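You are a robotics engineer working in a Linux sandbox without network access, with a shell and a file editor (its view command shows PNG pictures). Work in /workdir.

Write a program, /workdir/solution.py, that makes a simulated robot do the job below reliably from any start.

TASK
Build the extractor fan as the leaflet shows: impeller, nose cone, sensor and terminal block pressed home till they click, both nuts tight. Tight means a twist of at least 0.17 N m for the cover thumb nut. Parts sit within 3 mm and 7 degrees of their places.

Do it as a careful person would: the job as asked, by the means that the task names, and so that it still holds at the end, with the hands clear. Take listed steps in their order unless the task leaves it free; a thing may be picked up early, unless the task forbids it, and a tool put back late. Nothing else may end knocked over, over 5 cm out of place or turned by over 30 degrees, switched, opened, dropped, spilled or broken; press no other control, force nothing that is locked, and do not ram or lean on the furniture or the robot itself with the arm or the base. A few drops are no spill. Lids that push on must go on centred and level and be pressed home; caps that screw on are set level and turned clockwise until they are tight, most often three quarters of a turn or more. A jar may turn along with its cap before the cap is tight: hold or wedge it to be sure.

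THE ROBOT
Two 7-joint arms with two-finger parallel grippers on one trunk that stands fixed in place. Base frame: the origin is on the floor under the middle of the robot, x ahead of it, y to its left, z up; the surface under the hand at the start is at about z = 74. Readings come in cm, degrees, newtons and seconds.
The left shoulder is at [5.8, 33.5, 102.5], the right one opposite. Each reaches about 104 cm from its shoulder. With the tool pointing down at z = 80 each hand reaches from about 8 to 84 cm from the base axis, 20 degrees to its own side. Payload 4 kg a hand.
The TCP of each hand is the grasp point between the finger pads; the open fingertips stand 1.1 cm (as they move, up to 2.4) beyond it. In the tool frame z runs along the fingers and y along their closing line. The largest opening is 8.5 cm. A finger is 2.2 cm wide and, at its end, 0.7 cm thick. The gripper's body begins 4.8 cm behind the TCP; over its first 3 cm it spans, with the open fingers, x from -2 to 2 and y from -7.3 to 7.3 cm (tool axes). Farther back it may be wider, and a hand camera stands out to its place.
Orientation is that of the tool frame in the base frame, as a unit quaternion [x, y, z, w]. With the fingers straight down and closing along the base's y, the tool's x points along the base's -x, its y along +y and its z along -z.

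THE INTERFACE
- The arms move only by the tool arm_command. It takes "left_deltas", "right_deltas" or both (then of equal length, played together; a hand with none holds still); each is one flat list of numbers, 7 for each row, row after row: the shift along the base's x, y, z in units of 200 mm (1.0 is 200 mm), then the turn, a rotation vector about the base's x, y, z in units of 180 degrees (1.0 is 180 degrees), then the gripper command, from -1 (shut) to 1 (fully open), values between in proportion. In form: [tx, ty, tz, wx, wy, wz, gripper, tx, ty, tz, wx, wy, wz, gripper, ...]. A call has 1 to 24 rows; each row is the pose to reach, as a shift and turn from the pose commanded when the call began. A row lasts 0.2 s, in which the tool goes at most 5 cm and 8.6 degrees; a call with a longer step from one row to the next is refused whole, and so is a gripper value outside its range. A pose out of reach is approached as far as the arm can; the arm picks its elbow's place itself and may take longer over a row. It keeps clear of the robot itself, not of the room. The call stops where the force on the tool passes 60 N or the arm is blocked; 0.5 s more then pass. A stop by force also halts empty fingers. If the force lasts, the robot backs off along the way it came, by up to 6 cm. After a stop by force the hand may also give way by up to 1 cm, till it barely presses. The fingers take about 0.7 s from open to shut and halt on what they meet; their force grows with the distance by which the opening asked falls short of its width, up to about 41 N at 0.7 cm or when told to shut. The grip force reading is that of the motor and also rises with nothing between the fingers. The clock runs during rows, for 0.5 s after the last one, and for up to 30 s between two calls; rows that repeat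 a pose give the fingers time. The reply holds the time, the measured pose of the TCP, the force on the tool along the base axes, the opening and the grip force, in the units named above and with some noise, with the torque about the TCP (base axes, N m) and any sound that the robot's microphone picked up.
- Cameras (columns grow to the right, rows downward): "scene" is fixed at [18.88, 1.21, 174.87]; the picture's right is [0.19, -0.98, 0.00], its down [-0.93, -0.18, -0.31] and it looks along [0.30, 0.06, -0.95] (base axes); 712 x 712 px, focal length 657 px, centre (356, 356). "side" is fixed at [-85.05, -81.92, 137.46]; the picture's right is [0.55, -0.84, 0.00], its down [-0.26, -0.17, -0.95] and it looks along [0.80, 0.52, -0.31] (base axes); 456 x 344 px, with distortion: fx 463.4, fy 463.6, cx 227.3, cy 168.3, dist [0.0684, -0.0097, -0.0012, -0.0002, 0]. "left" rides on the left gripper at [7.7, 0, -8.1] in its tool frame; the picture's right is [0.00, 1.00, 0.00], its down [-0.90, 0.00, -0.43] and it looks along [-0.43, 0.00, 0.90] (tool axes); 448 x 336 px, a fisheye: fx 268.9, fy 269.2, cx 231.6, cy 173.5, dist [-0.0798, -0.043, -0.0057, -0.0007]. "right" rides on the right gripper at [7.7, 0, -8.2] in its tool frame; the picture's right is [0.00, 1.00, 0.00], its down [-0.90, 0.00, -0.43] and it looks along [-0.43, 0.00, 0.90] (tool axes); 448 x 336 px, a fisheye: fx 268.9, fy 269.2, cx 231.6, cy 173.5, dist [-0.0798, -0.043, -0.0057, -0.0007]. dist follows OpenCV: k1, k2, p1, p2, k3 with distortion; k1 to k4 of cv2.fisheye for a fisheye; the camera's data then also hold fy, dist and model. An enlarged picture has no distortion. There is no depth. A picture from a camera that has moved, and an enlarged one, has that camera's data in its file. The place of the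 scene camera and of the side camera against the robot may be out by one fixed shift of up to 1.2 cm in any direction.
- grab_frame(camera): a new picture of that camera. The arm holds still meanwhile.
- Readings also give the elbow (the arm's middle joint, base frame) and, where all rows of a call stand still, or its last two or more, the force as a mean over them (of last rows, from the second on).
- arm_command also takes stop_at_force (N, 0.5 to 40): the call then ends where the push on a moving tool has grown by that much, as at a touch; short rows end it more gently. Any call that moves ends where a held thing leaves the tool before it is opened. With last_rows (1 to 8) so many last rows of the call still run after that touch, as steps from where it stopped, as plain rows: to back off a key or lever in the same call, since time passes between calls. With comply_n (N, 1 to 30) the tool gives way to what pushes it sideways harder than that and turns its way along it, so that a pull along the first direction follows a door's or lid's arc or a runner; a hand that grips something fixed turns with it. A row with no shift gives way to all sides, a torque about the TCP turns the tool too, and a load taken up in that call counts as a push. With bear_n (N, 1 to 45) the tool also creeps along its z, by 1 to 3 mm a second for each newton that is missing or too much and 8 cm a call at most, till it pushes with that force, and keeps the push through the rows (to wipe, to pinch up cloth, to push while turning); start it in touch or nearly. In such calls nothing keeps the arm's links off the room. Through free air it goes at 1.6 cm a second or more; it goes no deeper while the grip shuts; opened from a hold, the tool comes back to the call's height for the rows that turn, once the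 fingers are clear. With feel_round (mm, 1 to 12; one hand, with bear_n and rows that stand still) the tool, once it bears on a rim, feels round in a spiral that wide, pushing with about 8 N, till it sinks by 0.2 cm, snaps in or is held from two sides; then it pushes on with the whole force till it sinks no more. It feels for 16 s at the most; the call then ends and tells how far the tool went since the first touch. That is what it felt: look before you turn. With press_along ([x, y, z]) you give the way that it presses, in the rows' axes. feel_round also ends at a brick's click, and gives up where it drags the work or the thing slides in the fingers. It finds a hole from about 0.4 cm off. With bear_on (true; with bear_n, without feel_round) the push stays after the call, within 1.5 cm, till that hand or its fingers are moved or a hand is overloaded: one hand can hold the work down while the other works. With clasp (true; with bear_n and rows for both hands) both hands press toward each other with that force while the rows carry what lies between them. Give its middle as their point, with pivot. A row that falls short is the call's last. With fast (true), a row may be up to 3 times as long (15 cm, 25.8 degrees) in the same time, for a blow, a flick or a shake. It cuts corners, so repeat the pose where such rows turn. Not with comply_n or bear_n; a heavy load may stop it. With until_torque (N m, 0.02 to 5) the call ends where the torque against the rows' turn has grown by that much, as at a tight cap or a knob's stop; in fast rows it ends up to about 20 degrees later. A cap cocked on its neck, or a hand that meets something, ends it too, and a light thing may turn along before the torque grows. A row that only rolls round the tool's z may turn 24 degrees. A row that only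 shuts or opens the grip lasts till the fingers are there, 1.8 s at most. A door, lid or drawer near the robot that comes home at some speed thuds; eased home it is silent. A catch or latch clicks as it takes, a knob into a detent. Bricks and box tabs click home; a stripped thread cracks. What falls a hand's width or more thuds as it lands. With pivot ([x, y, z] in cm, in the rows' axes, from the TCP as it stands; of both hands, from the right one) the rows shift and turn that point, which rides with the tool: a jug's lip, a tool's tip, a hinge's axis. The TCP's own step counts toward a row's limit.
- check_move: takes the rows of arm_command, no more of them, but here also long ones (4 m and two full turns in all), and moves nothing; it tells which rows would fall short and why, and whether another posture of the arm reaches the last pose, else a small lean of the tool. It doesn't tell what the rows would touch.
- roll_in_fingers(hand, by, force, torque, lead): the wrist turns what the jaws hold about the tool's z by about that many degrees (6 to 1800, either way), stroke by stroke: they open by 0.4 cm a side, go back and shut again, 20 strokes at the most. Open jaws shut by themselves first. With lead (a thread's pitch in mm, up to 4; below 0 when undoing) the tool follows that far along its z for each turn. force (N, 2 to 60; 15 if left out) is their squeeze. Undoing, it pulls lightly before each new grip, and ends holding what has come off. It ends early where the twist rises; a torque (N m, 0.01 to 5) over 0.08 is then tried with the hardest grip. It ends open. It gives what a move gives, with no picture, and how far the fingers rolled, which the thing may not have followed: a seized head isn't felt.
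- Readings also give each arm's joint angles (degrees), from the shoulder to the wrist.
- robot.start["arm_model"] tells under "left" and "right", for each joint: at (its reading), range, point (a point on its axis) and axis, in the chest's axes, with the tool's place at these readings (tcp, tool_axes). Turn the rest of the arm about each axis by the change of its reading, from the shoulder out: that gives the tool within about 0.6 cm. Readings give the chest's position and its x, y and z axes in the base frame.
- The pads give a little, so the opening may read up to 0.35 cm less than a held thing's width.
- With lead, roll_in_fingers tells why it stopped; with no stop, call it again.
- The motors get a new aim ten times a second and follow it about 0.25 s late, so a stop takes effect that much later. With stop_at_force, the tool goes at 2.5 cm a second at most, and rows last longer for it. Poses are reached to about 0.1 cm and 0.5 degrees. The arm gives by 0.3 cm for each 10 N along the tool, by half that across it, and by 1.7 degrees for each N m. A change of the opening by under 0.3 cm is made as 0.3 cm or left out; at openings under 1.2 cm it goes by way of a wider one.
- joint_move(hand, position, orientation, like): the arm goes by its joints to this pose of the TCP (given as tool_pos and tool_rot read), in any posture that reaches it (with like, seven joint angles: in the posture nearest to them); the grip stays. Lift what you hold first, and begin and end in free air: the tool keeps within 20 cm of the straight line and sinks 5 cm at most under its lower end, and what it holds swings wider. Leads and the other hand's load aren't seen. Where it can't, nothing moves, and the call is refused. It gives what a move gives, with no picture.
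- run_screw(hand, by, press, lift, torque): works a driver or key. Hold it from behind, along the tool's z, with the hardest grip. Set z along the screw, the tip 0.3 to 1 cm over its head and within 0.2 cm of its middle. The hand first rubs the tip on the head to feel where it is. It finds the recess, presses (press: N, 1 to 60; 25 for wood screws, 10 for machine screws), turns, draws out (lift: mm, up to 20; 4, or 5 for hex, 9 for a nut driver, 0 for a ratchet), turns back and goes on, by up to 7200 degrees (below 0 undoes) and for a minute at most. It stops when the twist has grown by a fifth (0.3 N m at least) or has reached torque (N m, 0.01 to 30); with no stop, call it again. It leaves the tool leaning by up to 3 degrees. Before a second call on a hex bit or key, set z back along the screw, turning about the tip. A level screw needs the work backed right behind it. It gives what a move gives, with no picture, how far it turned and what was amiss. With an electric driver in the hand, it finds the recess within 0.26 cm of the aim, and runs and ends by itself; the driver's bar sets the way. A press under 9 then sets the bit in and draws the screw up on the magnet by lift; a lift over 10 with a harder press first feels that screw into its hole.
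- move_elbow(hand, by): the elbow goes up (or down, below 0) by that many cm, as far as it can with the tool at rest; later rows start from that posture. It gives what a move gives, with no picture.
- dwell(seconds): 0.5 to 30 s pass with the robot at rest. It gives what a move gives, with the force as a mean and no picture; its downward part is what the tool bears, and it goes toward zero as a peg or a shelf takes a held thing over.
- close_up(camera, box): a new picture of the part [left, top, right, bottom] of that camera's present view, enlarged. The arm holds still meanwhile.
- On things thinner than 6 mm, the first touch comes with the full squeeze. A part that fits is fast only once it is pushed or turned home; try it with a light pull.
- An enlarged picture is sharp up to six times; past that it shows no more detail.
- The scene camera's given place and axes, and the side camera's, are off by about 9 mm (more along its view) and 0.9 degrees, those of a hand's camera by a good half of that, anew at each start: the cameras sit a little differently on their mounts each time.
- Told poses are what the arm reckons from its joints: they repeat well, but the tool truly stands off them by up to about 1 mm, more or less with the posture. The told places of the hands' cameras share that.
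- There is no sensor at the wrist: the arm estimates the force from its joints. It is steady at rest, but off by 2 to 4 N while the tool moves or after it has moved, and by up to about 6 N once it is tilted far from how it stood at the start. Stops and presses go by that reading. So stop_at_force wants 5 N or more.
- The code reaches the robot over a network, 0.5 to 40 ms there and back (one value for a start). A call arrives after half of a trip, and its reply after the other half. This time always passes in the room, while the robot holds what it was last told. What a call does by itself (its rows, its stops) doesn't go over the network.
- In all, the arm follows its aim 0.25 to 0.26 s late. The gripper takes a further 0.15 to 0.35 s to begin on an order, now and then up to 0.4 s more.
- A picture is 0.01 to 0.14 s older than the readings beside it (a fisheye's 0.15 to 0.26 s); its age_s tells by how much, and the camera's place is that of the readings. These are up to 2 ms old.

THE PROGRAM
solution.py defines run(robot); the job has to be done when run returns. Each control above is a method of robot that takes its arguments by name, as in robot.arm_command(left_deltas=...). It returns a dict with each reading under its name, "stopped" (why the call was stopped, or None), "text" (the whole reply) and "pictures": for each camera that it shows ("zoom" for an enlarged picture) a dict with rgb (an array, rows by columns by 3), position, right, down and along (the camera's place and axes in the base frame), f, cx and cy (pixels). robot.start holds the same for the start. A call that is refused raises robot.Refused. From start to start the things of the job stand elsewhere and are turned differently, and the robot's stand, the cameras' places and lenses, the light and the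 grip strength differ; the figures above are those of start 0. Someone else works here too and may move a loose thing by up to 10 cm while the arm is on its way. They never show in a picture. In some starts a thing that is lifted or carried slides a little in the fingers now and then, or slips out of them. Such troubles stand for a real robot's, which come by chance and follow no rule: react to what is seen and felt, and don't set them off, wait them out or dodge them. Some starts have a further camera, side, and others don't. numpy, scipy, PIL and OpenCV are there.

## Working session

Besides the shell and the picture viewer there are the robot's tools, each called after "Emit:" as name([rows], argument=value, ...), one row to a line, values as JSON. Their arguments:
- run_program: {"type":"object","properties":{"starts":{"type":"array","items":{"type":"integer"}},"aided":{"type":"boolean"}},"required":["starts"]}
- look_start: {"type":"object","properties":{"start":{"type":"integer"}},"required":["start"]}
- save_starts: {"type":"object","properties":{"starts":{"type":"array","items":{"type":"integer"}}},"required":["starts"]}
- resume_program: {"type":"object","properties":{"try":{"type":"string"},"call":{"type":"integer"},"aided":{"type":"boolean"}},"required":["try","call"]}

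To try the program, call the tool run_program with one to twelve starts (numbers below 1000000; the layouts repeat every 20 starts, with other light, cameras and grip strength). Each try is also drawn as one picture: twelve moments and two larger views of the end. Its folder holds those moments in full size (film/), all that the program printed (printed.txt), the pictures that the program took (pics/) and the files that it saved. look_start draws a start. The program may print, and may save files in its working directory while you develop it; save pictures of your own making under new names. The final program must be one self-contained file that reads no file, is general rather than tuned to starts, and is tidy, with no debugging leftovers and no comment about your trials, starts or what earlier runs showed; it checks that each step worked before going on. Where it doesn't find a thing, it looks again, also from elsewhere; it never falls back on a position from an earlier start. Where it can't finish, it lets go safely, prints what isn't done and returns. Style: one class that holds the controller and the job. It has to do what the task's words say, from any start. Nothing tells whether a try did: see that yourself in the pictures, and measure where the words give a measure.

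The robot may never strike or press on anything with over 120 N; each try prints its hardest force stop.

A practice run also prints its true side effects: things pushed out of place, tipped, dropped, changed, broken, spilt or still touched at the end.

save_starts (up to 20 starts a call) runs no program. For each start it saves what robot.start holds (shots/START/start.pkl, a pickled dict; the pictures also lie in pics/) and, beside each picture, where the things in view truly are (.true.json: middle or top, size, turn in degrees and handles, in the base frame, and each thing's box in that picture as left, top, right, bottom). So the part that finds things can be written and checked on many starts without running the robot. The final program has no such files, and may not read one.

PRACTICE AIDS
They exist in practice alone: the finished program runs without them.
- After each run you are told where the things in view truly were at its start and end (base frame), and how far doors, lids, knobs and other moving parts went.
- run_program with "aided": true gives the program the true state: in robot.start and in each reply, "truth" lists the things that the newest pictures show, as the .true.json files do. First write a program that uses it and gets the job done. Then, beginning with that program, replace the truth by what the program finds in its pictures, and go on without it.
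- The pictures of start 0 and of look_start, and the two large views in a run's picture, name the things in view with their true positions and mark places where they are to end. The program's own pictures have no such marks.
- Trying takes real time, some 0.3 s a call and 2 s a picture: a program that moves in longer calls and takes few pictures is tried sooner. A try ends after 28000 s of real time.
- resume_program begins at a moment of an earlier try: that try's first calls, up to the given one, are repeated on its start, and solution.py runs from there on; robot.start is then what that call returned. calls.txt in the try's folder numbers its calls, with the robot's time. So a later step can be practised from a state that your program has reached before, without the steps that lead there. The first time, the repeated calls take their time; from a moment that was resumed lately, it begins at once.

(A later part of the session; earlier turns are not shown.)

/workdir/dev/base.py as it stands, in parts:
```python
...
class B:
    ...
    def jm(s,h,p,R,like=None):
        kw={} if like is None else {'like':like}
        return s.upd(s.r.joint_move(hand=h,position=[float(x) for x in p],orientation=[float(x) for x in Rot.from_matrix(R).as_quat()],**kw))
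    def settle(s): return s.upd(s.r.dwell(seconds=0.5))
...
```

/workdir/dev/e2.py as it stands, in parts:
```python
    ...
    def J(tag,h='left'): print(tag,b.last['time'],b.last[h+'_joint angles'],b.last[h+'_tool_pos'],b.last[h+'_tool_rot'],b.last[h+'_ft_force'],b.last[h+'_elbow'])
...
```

View /workdir/v.png

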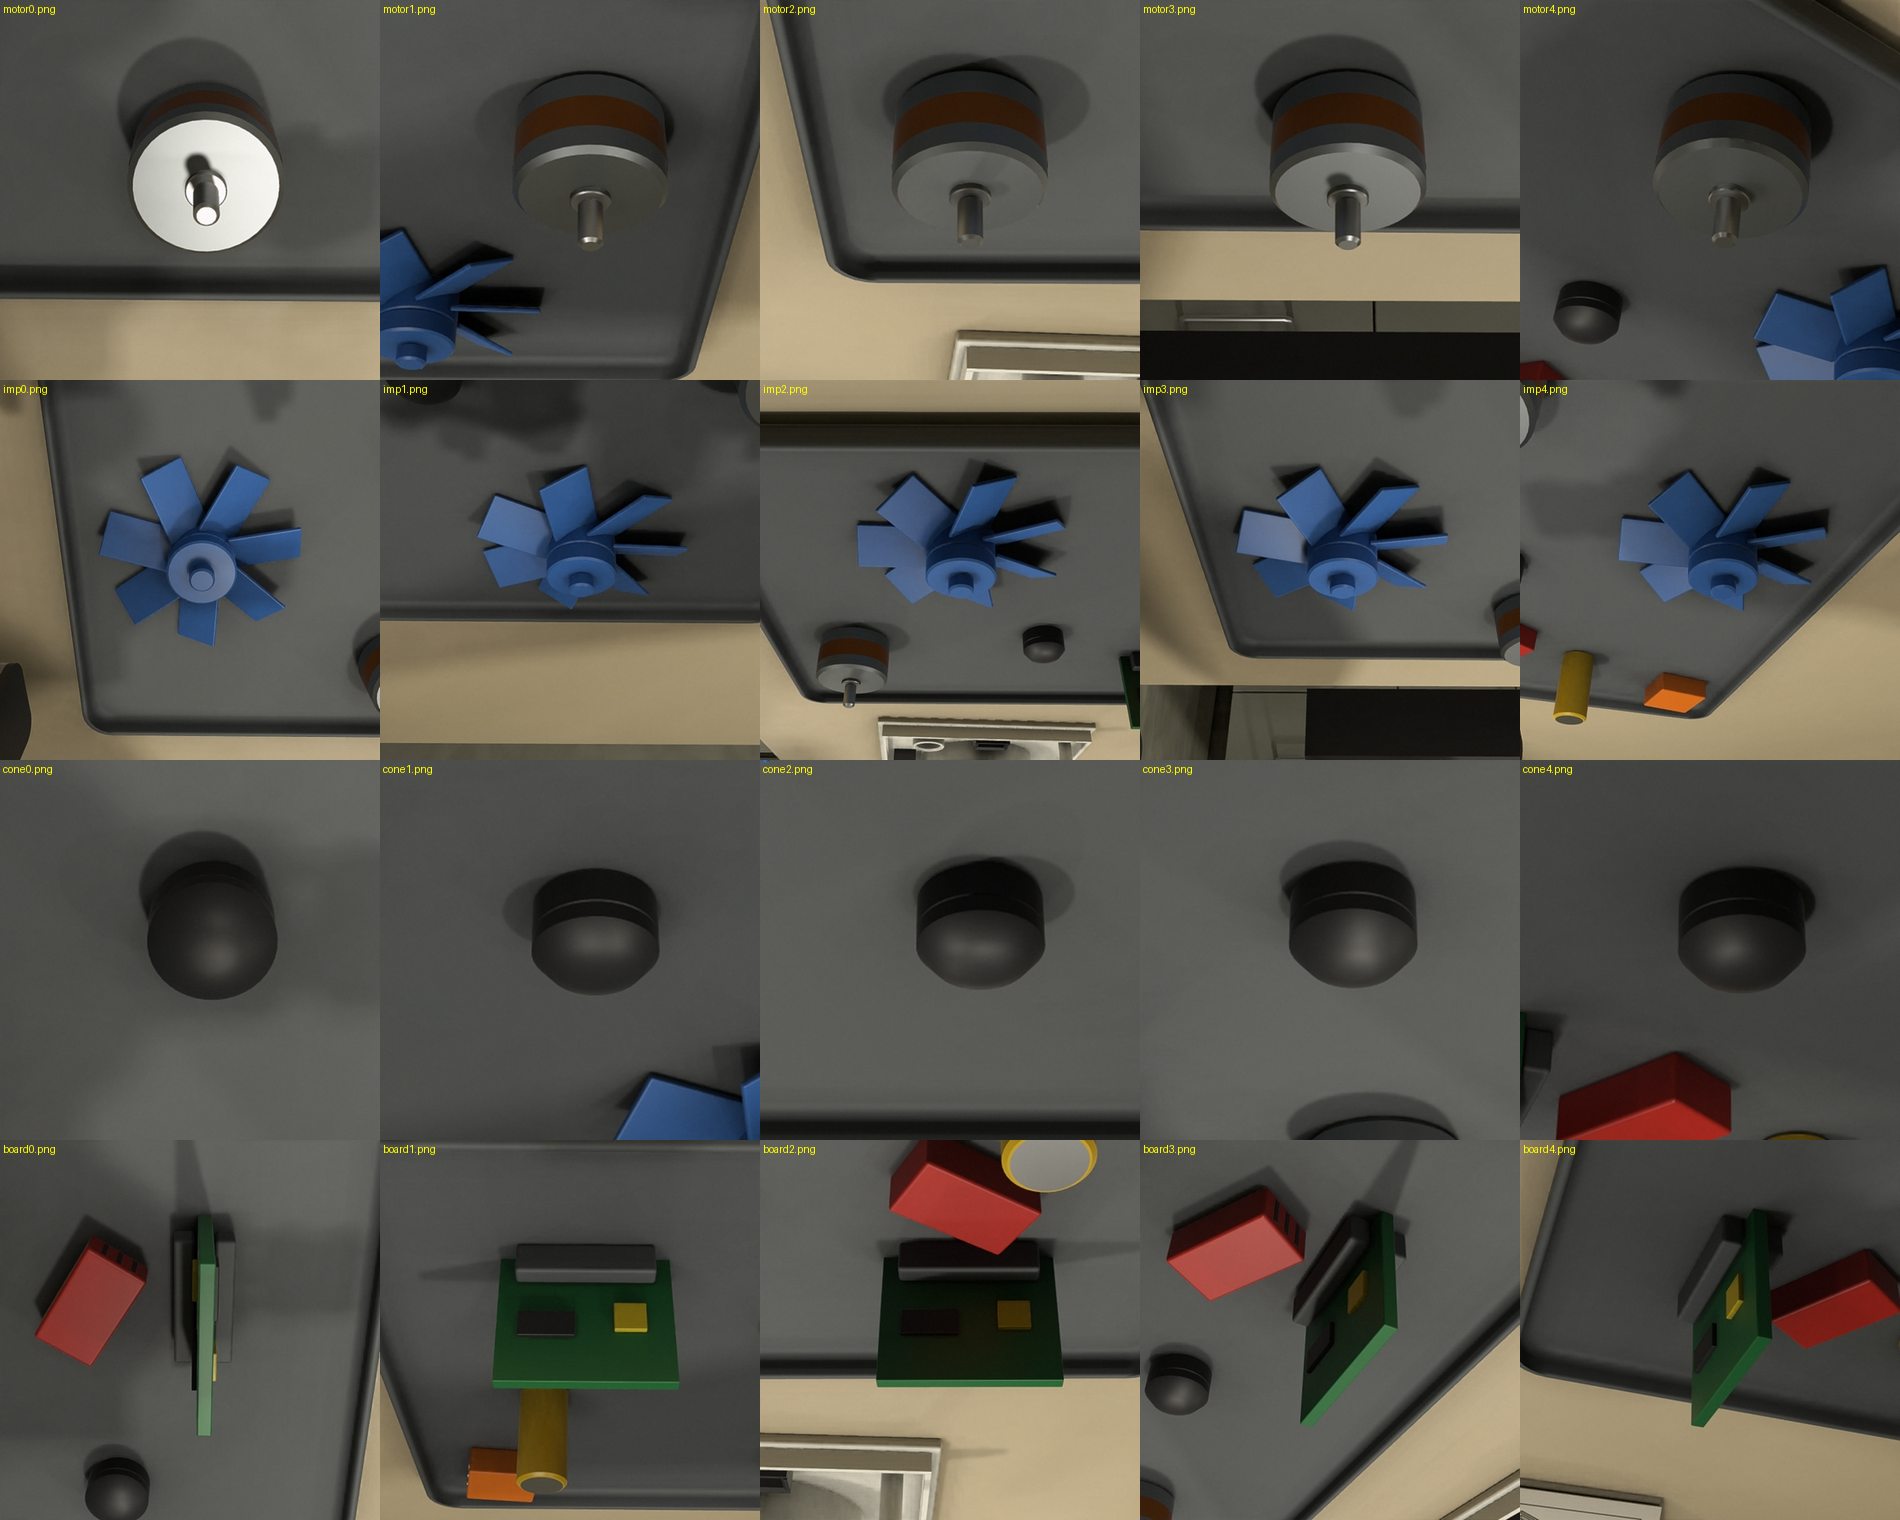

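View /workdir/v2.png

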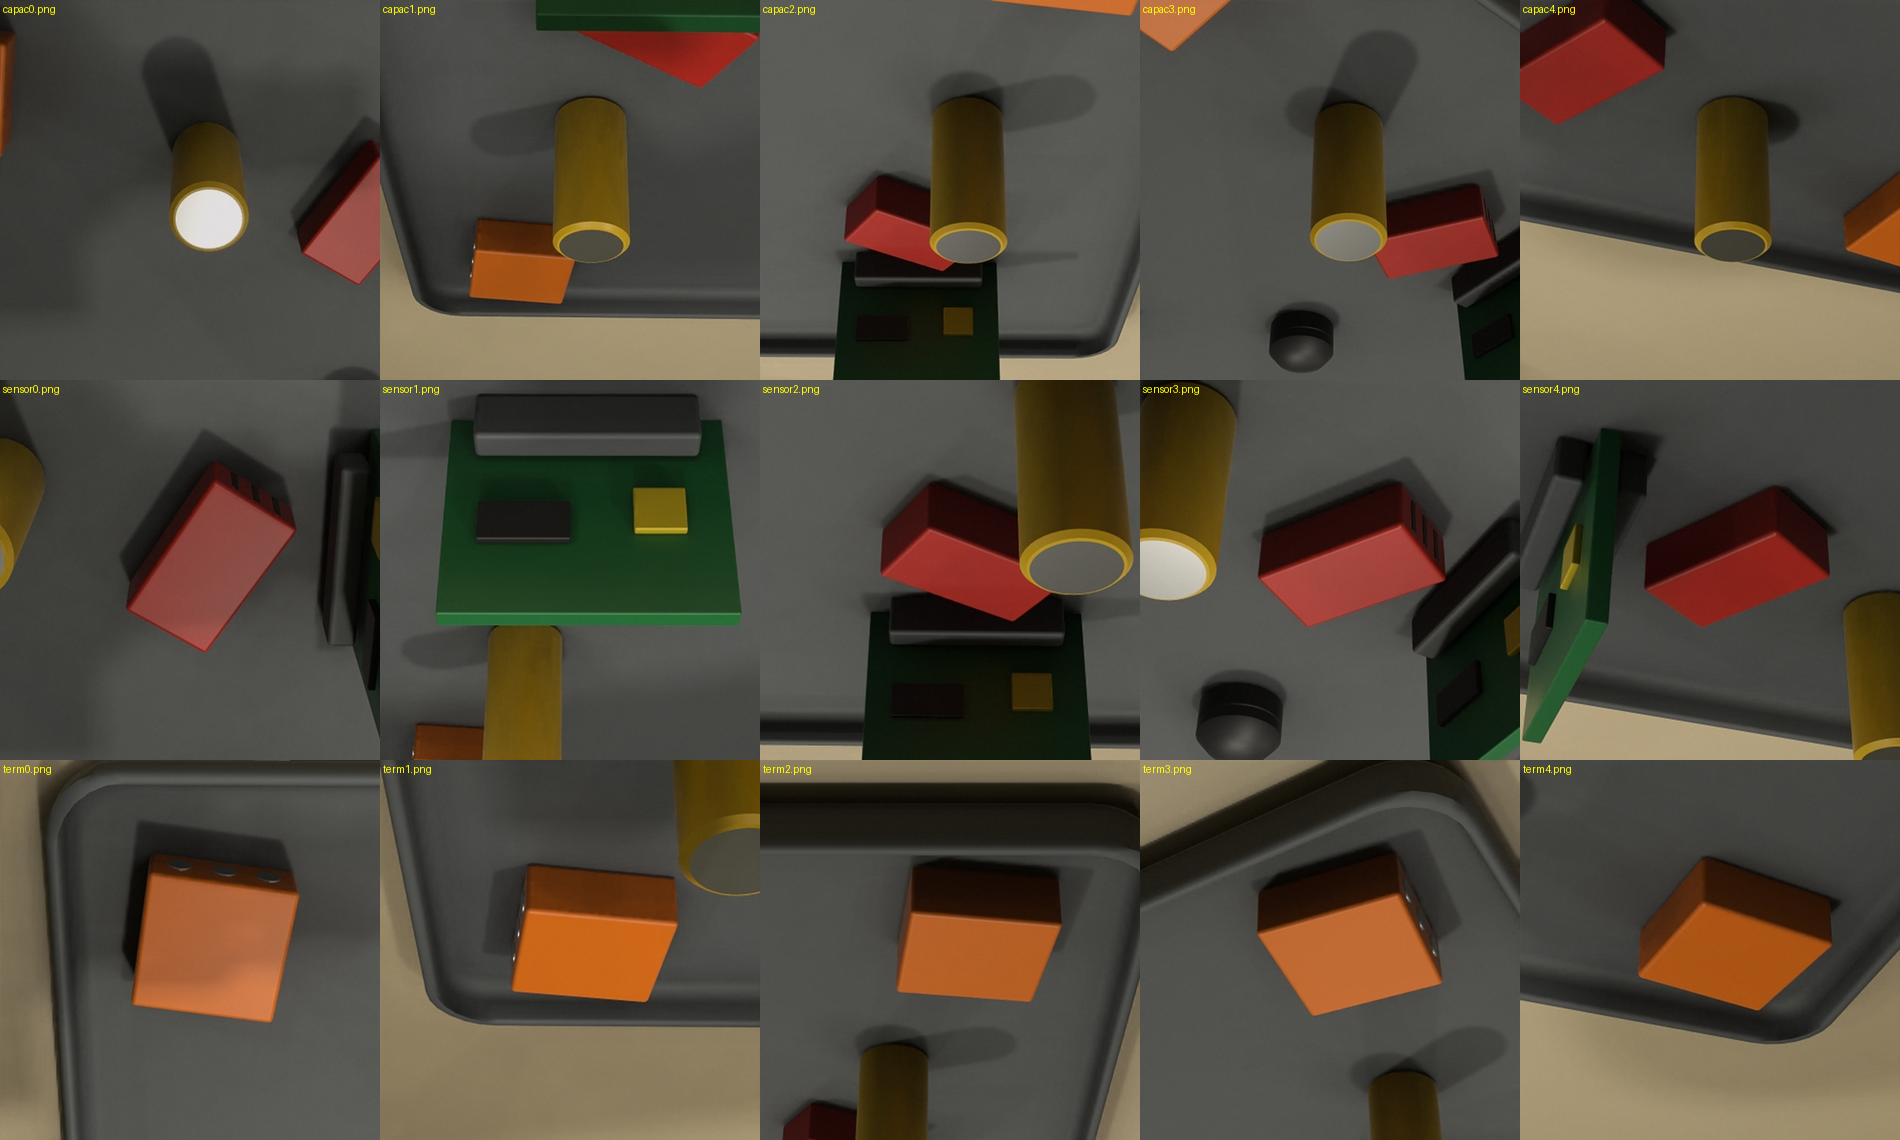

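View /workdir/v3.png

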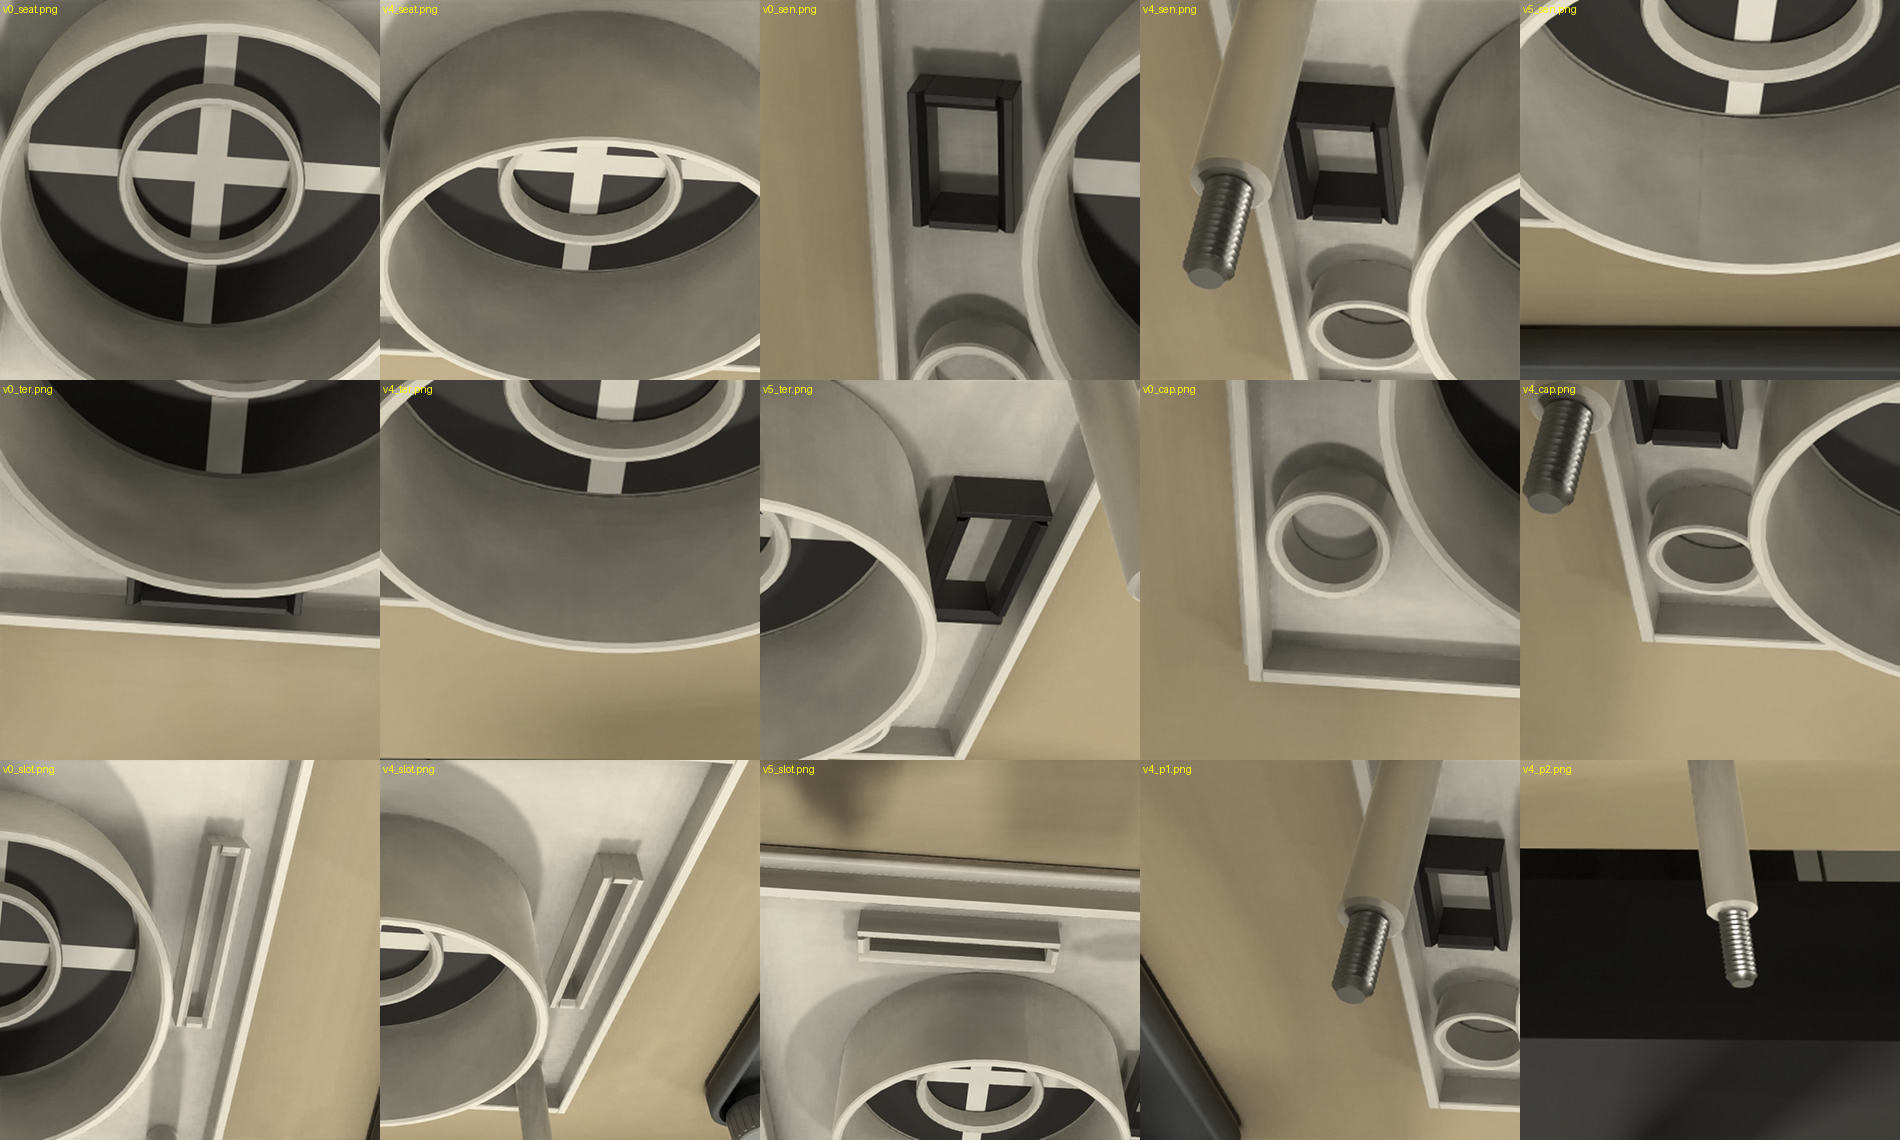

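```bash
cd /workdir/dev; cat > vis0.py <<'E'
import numpy as np, cv2, pickle, glob
from scipy.spatial.transform import Rotation as Rot
from scipy.optimize import least_squares
def rv(v): return cv2.Rodrigues(np.radians(np.array(v,float)))[0]
def Rz(a): return rv([0,0,a])
def circle(x,y,z,r,pol=0,n=None):
    n=n or 48
    a=(np.arange(n)+.5)*2*np.pi/n; u=np.c_[np.cos(a),np.sin(a),0*a]
    return np.hstack([[x,y,z]+r*u,np.c_[-u[:,1],u[:,0],0*a],pol*u])
def line(p,q,n=10,b=(0,0,0),m=.1):
    p,q=np.array(p,float),np.array(q,float); t=np.linspace(m,1-m,n)[:,None]
    return np.hstack([p+t*(q-p),np.tile((q-p)/np.linalg.norm(q-p),(n,1)),np.tile(b,(n,1))])
def rect(x,y,z,a,b,pol=0,n=10):
    C=[(x+a,y-b,z),(x+a,y+b,z),(x-a,y+b,z),(x-a,y-b,z)]; N=np.array([(1,0,0),(0,1,0),(-1,0,0),(0,-1,0)])
    return np.vstack([line(C[i],C[(i+1)%4],n,pol*N[i]) for i in range(4)])
def uprights(x,y,z0,z1,a,b,n=5):
    return np.vstack([line((x+i*a,y+j*b,z0),(x+i*a,y+j*b,z1),n,m=.2) for i in(-1,1) for j in(-1,1)])
def flanks(x,y,z0,z1,r,eye,n=8):
    d=eye[:2]-[x,y]; D=np.linalg.norm(d); a=np.arctan2(d[1],d[0]); b=np.arccos(min(r/D,1))
    return np.vstack([line((x+r*np.cos(t),y+r*np.sin(t),z0),(x+r*np.cos(t),y+r*np.sin(t),z1),n,m=.15) for t in(a-b,a+b)])
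def hidden(P,eye,solids,eps=.03):
    D=eye-P; D=np.where(np.abs(D)<1e-9,1e-9,D); out=np.zeros(len(P),bool)
    def span(kind,x,y,size):
        o=P[:,:2]-[x,y]; d=D[:,:2]
        if kind=='round':
            a=(d*d).sum(1); b=(o*d).sum(1); q=b*b-a*((o*o).sum(1)-size**2); s=np.sqrt(np.maximum(q,0))
            return np.where(q>0,(-b-s)/a,2),np.where(q>0,(-b+s)/a,-1)
        t=np.stack([(-size-o)/d,(size-o)/d]); return t.min(0).max(1),t.max(0).min(1)
    for kind,x,y,z0,z1,outer,*inner in solids:
        t=np.stack([(z0+eps-P[:,2])/D[:,2],(z1-eps-P[:,2])/D[:,2]]); a,b=span(kind,x,y,np.array(outer)-eps)
        lo=np.maximum(np.maximum(t.min(0),a),0); hi=np.minimum(np.minimum(t.max(0),b),1); hit=lo<hi
        if inner:
            a,b=span(kind,x,y,np.array(inner[0])+eps); hit&=(lo<a)|(hi>b)
        out|=hit
    return out
def load(f):
    v=pickle.load(open(f,'rb')); v['name']=f.split('/')[-1]
    v['R']=Rot.from_matrix(np.c_[v['right'],v['down'],v['along']]).as_matrix(); v['c']=np.array(v['position'])
    v['img']=cv2.GaussianBlur(np.sqrt(v['rgb'].astype(np.float32)+4)*10,(0,0),0.8)
    return v
def proj(v,c,R,X):
    q=(X-c)@R; return q[:,:2]/q[:,2:]*v['f']+[v['cx']-.5,v['cy']-.5],q[:,2]
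def samp(img,U):
    return cv2.remap(img,U[...,0].astype(np.float32),U[...,1].astype(np.float32),cv2.INTER_LINEAR,borderMode=cv2.BORDER_REPLICATE)
def match(v,c,R,E,win,vis,minstr=1.):
    u,z=proj(v,c,R,E[:,:3]); t=proj(v,c,R,E[:,:3]+.01*E[:,3:6])[0]-u; L=np.linalg.norm(t,axis=1); t/=L[:,None]+1e-9; n=np.c_[-t[:,1],t[:,0]]
    pol=np.sign(((proj(v,c,R,E[:,:3]+.01*E[:,6:9])[0]-u)*n).sum(1))
    sc=z/v['f']; H,W=v['img'].shape[:2]
    ok=vis&(z>1)&(u[:,0]>5)&(u[:,1]>5)&(u[:,0]<W-6)&(u[:,1]<H-6)&(L*sc>.003)
    I=np.nonzero(ok)[0]
    if len(I)==0: return I,u[I],n[I],np.zeros(0),sc[I]
    u,n,t,pol,sc=u[I],n[I],t[I],pol[I],sc[I]
    K=max(3,int(np.ceil(win/np.median(sc)))+1); s=np.arange(-K-1,K+2)
    pr=sum(samp(v['img'],u[:,None]+s[None,:,None]*n[:,None]+k*t[:,None]) for k in(-2,-1,0,1,2))/5
    g=(pr[:,2:]-pr[:,:-2])/2; m=np.linalg.norm(g,axis=2)/np.sqrt(3); m[(g.sum(2)*pol[:,None])<0]=0; s=s[1:-1]
    pk=(m[:,1:-1]>=m[:,:-2])&(m[:,1:-1]>m[:,2:])&(m[:,1:-1]>minstr)
    sco=pk*np.sqrt(m[:,1:-1])*np.exp(-1.0*(s[1:-1]/K)**2); j=sco.argmax(1)+1; r=np.arange(len(I)); good=sco.max(1)>0
    a,b,cc=m[r,j-1],m[r,j],m[r,j+1]; off=s[j]+.5*(a-cc)/np.minimum(a-2*b+cc,-1e-6)
    return I[good],(u+off[:,None]*n)[good],n[good],np.minimum(b/4,1)[good],sc[good]
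def fit(views,build,par,free,cam,wins=(.2,.12,.08,.05,.05),prior={},verbose=True,pose=None,minstr=1.):
    """build(par,eye)->edges,solids in the object frame; cam(par,view)->c,R"""
    par=dict(par); pose=pose or (lambda p,v:(np.array([p['x'],p['y'],p['z']]),Rz(p['yaw'])@rv([p.get('rx',0),p.get('ry',0),0])))
    def frame(p,v):
        c,R=cam(p,v); t,Q=pose(p,v); return Q.T@(c-t),Q.T@R
    for win in wins:
        M=[]
        for v in views:
            c,R=frame(par,v); E,S=build(par,c); M.append((c,)+match(v,c,R,E,win,~hidden(E[:,:3],c,S),minstr))
        def res(x,split=False):
            p=dict(par,**dict(zip(free,x))); out=[]; cache={}
            for v,(eye,I,q,n,w,sc) in zip(views,M):
                c,R=frame(p,v); k=tuple(np.round(eye,0))
                if k not in cache: cache[k]=build(p,eye)[0]
                out.append(((proj(v,c,R,cache[k][I,:3])[0]-q)*n).sum(1)*sc*(1 if split else np.sqrt(w)))
            if split: return out
            return np.concatenate(out+[[(p[k]-m)/s*.01 for k,(m,s) in prior.items() if k in free],(np.array(x)-x0)*1e-3])
        x0=np.array([par[k] for k in free],float)
        if free:
            x=x0.copy()
            r=res(x); J=np.array([(res(x+1e-3*e)-r)/1e-3 for e in np.eye(len(x))]).T
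            for it in range(8):
                rr=r+J@(x-x0); w=1/(1+(rr/(win/5))**2); x=x-np.linalg.solve(J.T@(w[:,None]*J),J.T@(w*rr))
            par.update(zip(free,x))
        else: x=x0
    R=res(x,True); a=np.concatenate(R)
    if verbose: print('n',len(a),'med|r| mm',np.round(np.median(abs(a))*10,3),{k:round(float(par[k]),3) for k in free})
    return par,R,M
def draw(views,build,par,cam,out,cols=4,size=448,pose=None,gain=1):
    pose=pose or (lambda p,v:(np.array([p['x'],p['y'],p['z']]),Rz(p['yaw'])@rv([p.get('rx',0),p.get('ry',0),0])))
    ims=[]
    for v in views:
        c,R=cam(par,v); t,Q=pose(par,v); c,R=Q.T@(c-t),Q.T@R; E,S=build(par,c); E=E[~hidden(E[:,:3],c,S)]
        k=size/v['rgb'].shape[1]; im=cv2.resize((255*(v['rgb']/255)**(1/gain)).astype(np.uint8),(size,size),interpolation=cv2.INTER_CUBIC)
        for u in (proj(v,c,R,E[:,:3])[0]+.5)*k-.5:
            if abs(u).max()<5000: cv2.circle(im,tuple(np.round(u*16).astype(int)),16,(255,0,255),-1,cv2.LINE_AA,4)
        ims.append(im)
    while len(ims)%cols: ims.append(0*ims[0])
    cv2.imwrite(out,np.vstack([np.hstack(ims[i:i+cols]) for i in range(0,len(ims),cols)])[...,::-1])
def cam0(p,v):
    c=v['c']+v['R']@[p['tx'],p['ty'],p['tz']]; R=v['R']@rv([p['ax'],p['ay'],p['az']])
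    k=v.get('grp'); 
    if k is not None and f'dx{k}' in p: c=c+[p[f'dx{k}'],p[f'dy{k}'],p[f'dz{k}']]; R=rv([p[f'ex{k}'],p[f'ey{k}'],p[f'ez{k}']])@R
    return c,R
CAM=['tx','ty','tz','ax','ay','az']
E
cat > g1.py <<'E'
from vis0 import *
V=[load(f'../runs/006_start1/v{i}_all.pkl') for i in range(9)]
for v in V:
    s=v['state']; R=Rot.from_quat(s['left_tool_rot']).as_matrix(); print(v['rgb'].shape,v['f'],v['cx'],v['cy'],np.round(R.T@(v['c']-s['left_tool_pos']),2),np.round(Rot.from_matrix(R.T@v['R']).as_rotvec(degrees=True),2),s['left_joint angles'])
# rectified views on given heights
ims=[]
for v,z in[(V[8],74.5),(V[7],74.5)]:
    g=np.stack(np.meshgrid(np.linspace(-10,10,800),np.linspace(10,-10,800)),-1).reshape(-1,2)
    X=np.c_[g,0*g[:,0]]@Rz(-95).T+[50.8,11,z]
    im=samp(v['rgb'],proj(v,v['c'],v['R'],X)[0].reshape(800,800,2))
    for k in range(0,800,40): im[k,::4]=(255,0,0); im[::4,k]=(255,0,0)
    ims.append(im)
cv2.imwrite('../v.png',np.hstack(ims)[...,::-1])
E
python3 g1.py
```

```text
(448, 448, 3) 371.8 222.9 224.8 [ 7.73 -0.04 -8.17] [-20.01 -19.92  88.36] [14.8, 38.0, -16.5, 78.3, 11.1, 65.5, -32.4]
(448, 448, 3) 371.8 220.7 222.8 [ 7.65 -0.06 -8.18] [-19.99 -19.86  88.37] [8.4, 40.1, -38.1, 82.1, 25.8, 66.4, 39.6]
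(448, 448, 3) 374.4 224.0 223.8 [ 7.64  0.01 -8.21] [-19.96 -19.95  88.34] [-2.0, 41.5, -55.2, 90.1, 36.1, 67.7, 89.5]
(448, 448, 3) 371.8 225.1 225.8 [ 7.76  0.04 -8.17] [-20.06 -20.1   88.39] [25.8, 30.2, 6.1, 90.7, -3.6, 59.0, -108.5]
(448, 448, 3) 374.4 221.7 223.8 [ 7.72 -0.05 -8.19] [-20.06 -19.96  88.32] [16.4, 73.2, -13.6, 13.7, 4.1, 116.6, -22.1]
(448, 448, 3) 372.5 222.9 223.8 [ 7.64 -0.04 -8.17] [-20.   -19.88  88.41] [37.2, 56.4, -20.8, 53.9, 32.1, 93.3, 33.2]
(448, 448, 3) 374.4 224.0 223.8 [ 7.72  0.07 -8.17] [-20.04 -20.08  88.33] [-2.8, 31.7, -1.0, 101.9, -31.8, 51.9, -67.0]
(448, 448, 3) 373.7 224.0 224.8 [ 7.72 -0.05 -8.2 ] [-19.92 -19.94  88.29] [0.2, 22.8, -26.3, 110.2, 5.3, 30.5, 17.8]
(448, 448, 3) 621.5 224.0 221.1 [ 7.79 -0.01 -8.18] [-20.05 -20.01  88.29] [17.9, 40.6, -9.9, 50.1, 6.4, 89.6, -25.4]
```

View /workdir/v.png

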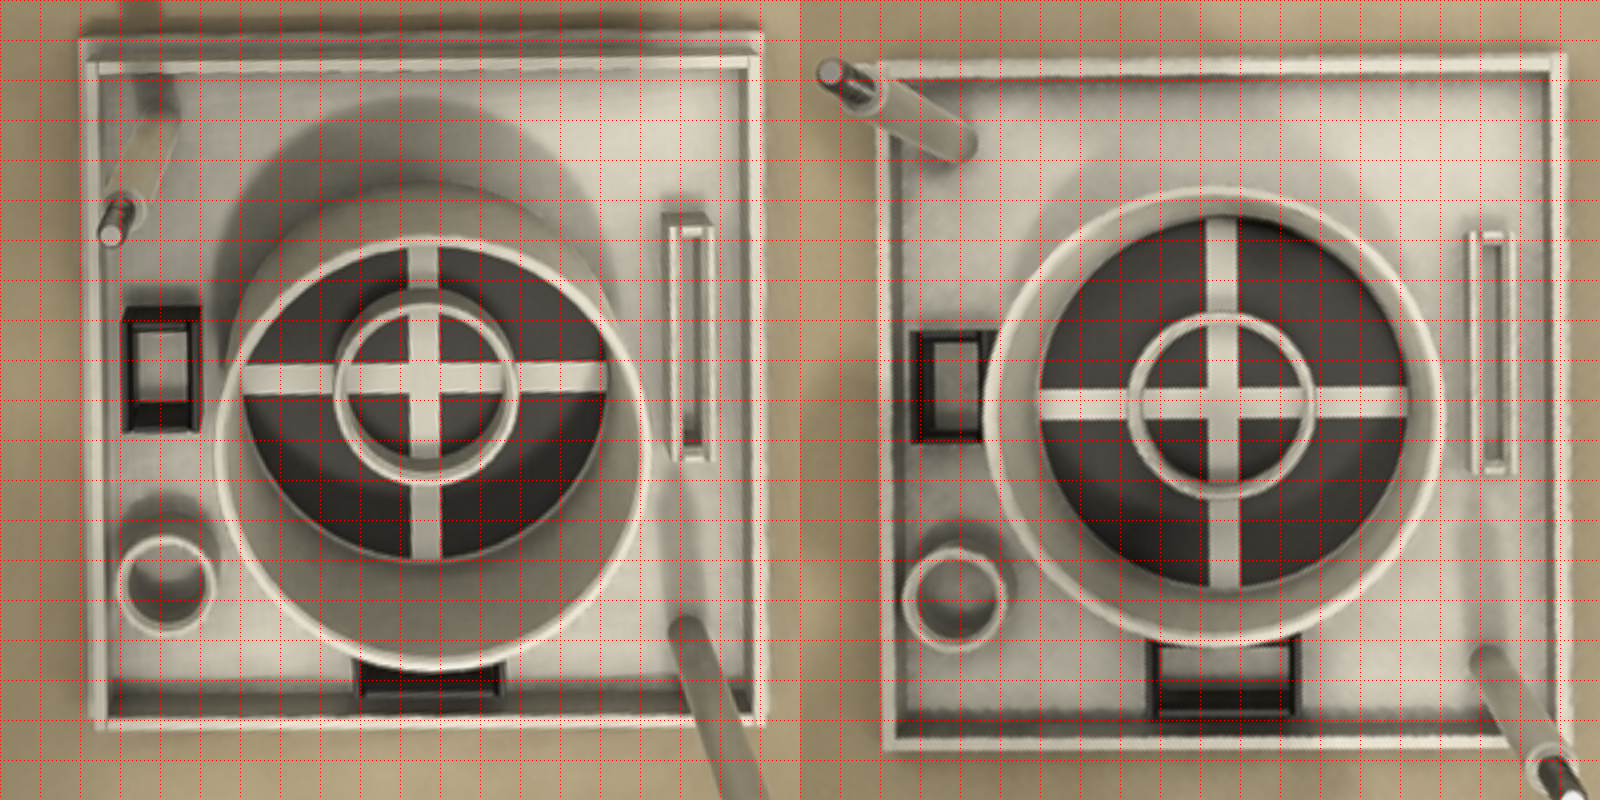

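```bash
cd /workdir/dev; cat > g2.py <<'E'
from vis0 import *
V=[load(f'../runs/006_start1/v{i}_all.pkl') for i in range(9)]
for v in V: print(v['c'],v['state']['left_tool_pos'],v['state']['left_tool_rot'],v['along'],v['age_s'])
G=dict(zf=.4,Ro=4.85,Ri=4.6,zd=4.2,so=2.25,si=2.0,zs=1.2,cw=.4,zc=.45,ro=8.15,ri=7.85,zr=1.2,
 ccx=-6.1,ccy=-4.5,co=1.25,ci=1.0,zcap=1.6,sx=-6.4,sy=.4,sa=.95,sb=1.35,zsen=1.5,ttx=0,tty=-6.4,ta=1.85,tb=.95,zter=1.5,
 bx=6.4,by=1.3,ba=.5,bb=2.85,zb=1.4,px=6.5,pr=.5,zp=6.8,ux=0.,uy=0.,sr=.3)
def build(p,eye,level=2):
    g=type('G',(),p); ux,uy=g.ux,g.uy
    E=[circle(ux,uy,g.zd,g.Ro,-1,96),circle(ux,uy,g.zd,g.Ri,1,96),circle(ux,uy,g.zs,g.so,-1),circle(ux,uy,g.zs,g.si,1)]
    for k in range(4):
        Q=Rz(90*k)
        for s in(-1,1):
            E+=[line(Q@[2.4,s*g.cw,g.zc]+[ux,uy,0],Q@[4.5,s*g.cw,g.zc]+[ux,uy,0],8,Q@[0,-s,0]),line(Q@[.5,s*g.cw,g.zc]+[ux,uy,0],Q@[1.9,s*g.cw,g.zc]+[ux,uy,0],5,Q@[0,-s,0])]
    if level:
        E+=[rect(0,0,g.zr,g.ri,g.ri,1,30),rect(0,0,g.zr,g.ro,g.ro,-1,30),rect(0,0,g.zf,8.5,8.5,-1,30)]
        E+=[circle(g.ccx,g.ccy,g.zcap,g.co,-1,32),circle(g.ccx,g.ccy,g.zcap,g.ci,1,32)]
        for x,y,a,b,z in[(g.sx,g.sy,g.sa,g.sb,g.zsen),(g.ttx,g.tty,g.ta,g.tb,g.zter)]:
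            E+=[rect(x,y,g.zf,a,b,1),rect(x,y,z,a,b,1),uprights(x,y,g.zf,z,a,b)]
        E+=[rect(g.bx,g.by,g.zb,g.ba,g.bb,-1),rect(g.bx,g.by,g.zf,g.ba,g.bb,1)]
        for s in(-1,1): E+=[flanks(s*g.px,-s*g.px,1.5,g.zp,g.pr,eye,12),circle(s*g.px,-s*g.px,g.zp,g.pr,0,16),flanks(s*g.px,-s*g.px,g.zp,8.1,g.sr,eye,6)]
    S=[('round',ux,uy,g.zf,g.zd,g.Ro,g.Ri),('round',ux,uy,g.zf,g.zs,g.so,g.si),('box',0,0,g.zf,g.zr,(g.ro,g.ro),(g.ri,g.ri)),('box',0,0,0,g.zf,(8.5,8.5)),
       ('round',g.ccx,g.ccy,g.zf,g.zcap,g.co,g.ci),('box',g.sx,g.sy,g.zf,g.zsen,(g.sa,g.sb)),('box',g.ttx,g.tty,g.zf,g.zter,(g.ta,g.tb)),('box',g.bx,g.by,g.zf,g.zb,(g.ba,g.bb))]
    for s in(-1,1): S+=[('round',s*g.px,-s*g.px,0,g.zp,g.pr),('round',s*g.px,-s*g.px,0,8.3,g.sr)]
    return np.vstack(E),S
if __name__=='__main__':
    p=dict(G,x=50.8,y=11,z=74,yaw=-95,tx=0,ty=0,tz=0,ax=0,ay=0,az=0)
    b0=lambda p,e:build(p,e,0)
    pr={k:(0,1) for k in CAM}
    p,_,_=fit(V,b0,p,['x','y','yaw','tx','ty','tz'],cam0,(1,.7,.5,.4),pr)
    p,_,_=fit(V,b0,p,['x','y','z','yaw','zd','zs']+CAM,cam0,(.5,.4,.3,.2),pr)
    p,_,_=fit(V,b0,p,['x','y','z','yaw','zd','zs','Ro','Ri','so','si','cw']+CAM,cam0,(.3,.2,.15,.1),pr)
    pickle.dump(p,open('p1.pkl','wb'))
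    draw([V[i] for i in(0,1,4,7)],build,p,cam0,'../v.png',2,800)
E
python3 g2.py
```

```text
[62.48 11.02 99.9 ] [54.72, 11.03, 91.76] [1.0, -0.002, -0.002, -0.001] [-0.4335  0.0024 -0.9012] 0.246
[50.89 -0.55 99.93] [50.84, 7.09, 91.74] [0.708, -0.706, 0.002, -0.001] [ 0.0012  0.4278 -0.9039] 0.229
[40.72  5.26 99.99] [47.35, 9.06, 91.78] [-0.258, 0.966, 0.0, 0.0] [ 0.3724  0.2144 -0.9029] 0.254
[50.86 22.61 99.95] [50.83, 14.84, 91.79] [0.708, 0.706, 0.001, 0.002] [ 0.0021 -0.4334 -0.9012] 0.244
[71.61 11.16 92.87] [61.17, 11.1, 88.66] [0.977, 0.001, -0.214, -0.001] [-0.7686 -0.0009 -0.6397] 0.243
[50.94 -9.82 92.72] [50.86, 0.56, 88.56] [0.691, -0.689, -0.154, -0.153] [-0.004   0.7717 -0.6359] 0.246
[50.88 31.87 92.75] [50.81, 21.42, 88.61] [0.69, 0.69, -0.153, 0.153] [-3.000e-04 -7.726e-01 -6.350e-01] 0.24
[ 52.59   9.22 102.46] [49.41, 12.35, 92.12] [0.91, -0.378, 0.16, 0.066] [-0.0672  0.0683 -0.9954] 0.229
[ 68.06  11.02 111.72] [60.3, 11.01, 103.51] [1.0, -0.001, 0.002, 0.001] [-0.4276 -0.0016 -0.9039] 0.239
n 3182 med|r| mm 0.326 {'x': 50.858, 'y': 11.004, 'yaw': -94.337, 'tx': -0.539, 'ty': 0.233, 'tz': 0.696}
n 3171 med|r| mm 0.215 {'x': 50.85, 'y': 11.014, 'z': 74.123, 'yaw': -94.541, 'zd': 4.074, 'zs': 1.271, 'tx': -0.29, 'ty': -0.015, 'tz': 0.768, 'ax': -0.604, 'ay': -0.535, 'az': 0.024}
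n 3165 med|r| mm 0.118 {'x': 50.849, 'y': 11.014, 'z': 74.135, 'yaw': -94.534, 'zd': 4.074, 'zs': 1.26, 'Ro': 4.889, 'Ri': 4.606, 'so': 2.246, 'si': 1.922, 'cw': 0.376, 'tx': -0.293, 'ty': -0.026, 'tz': 0.667, 'ax': -0.632, 'ay': -0.531, 'az': 0.001}
```

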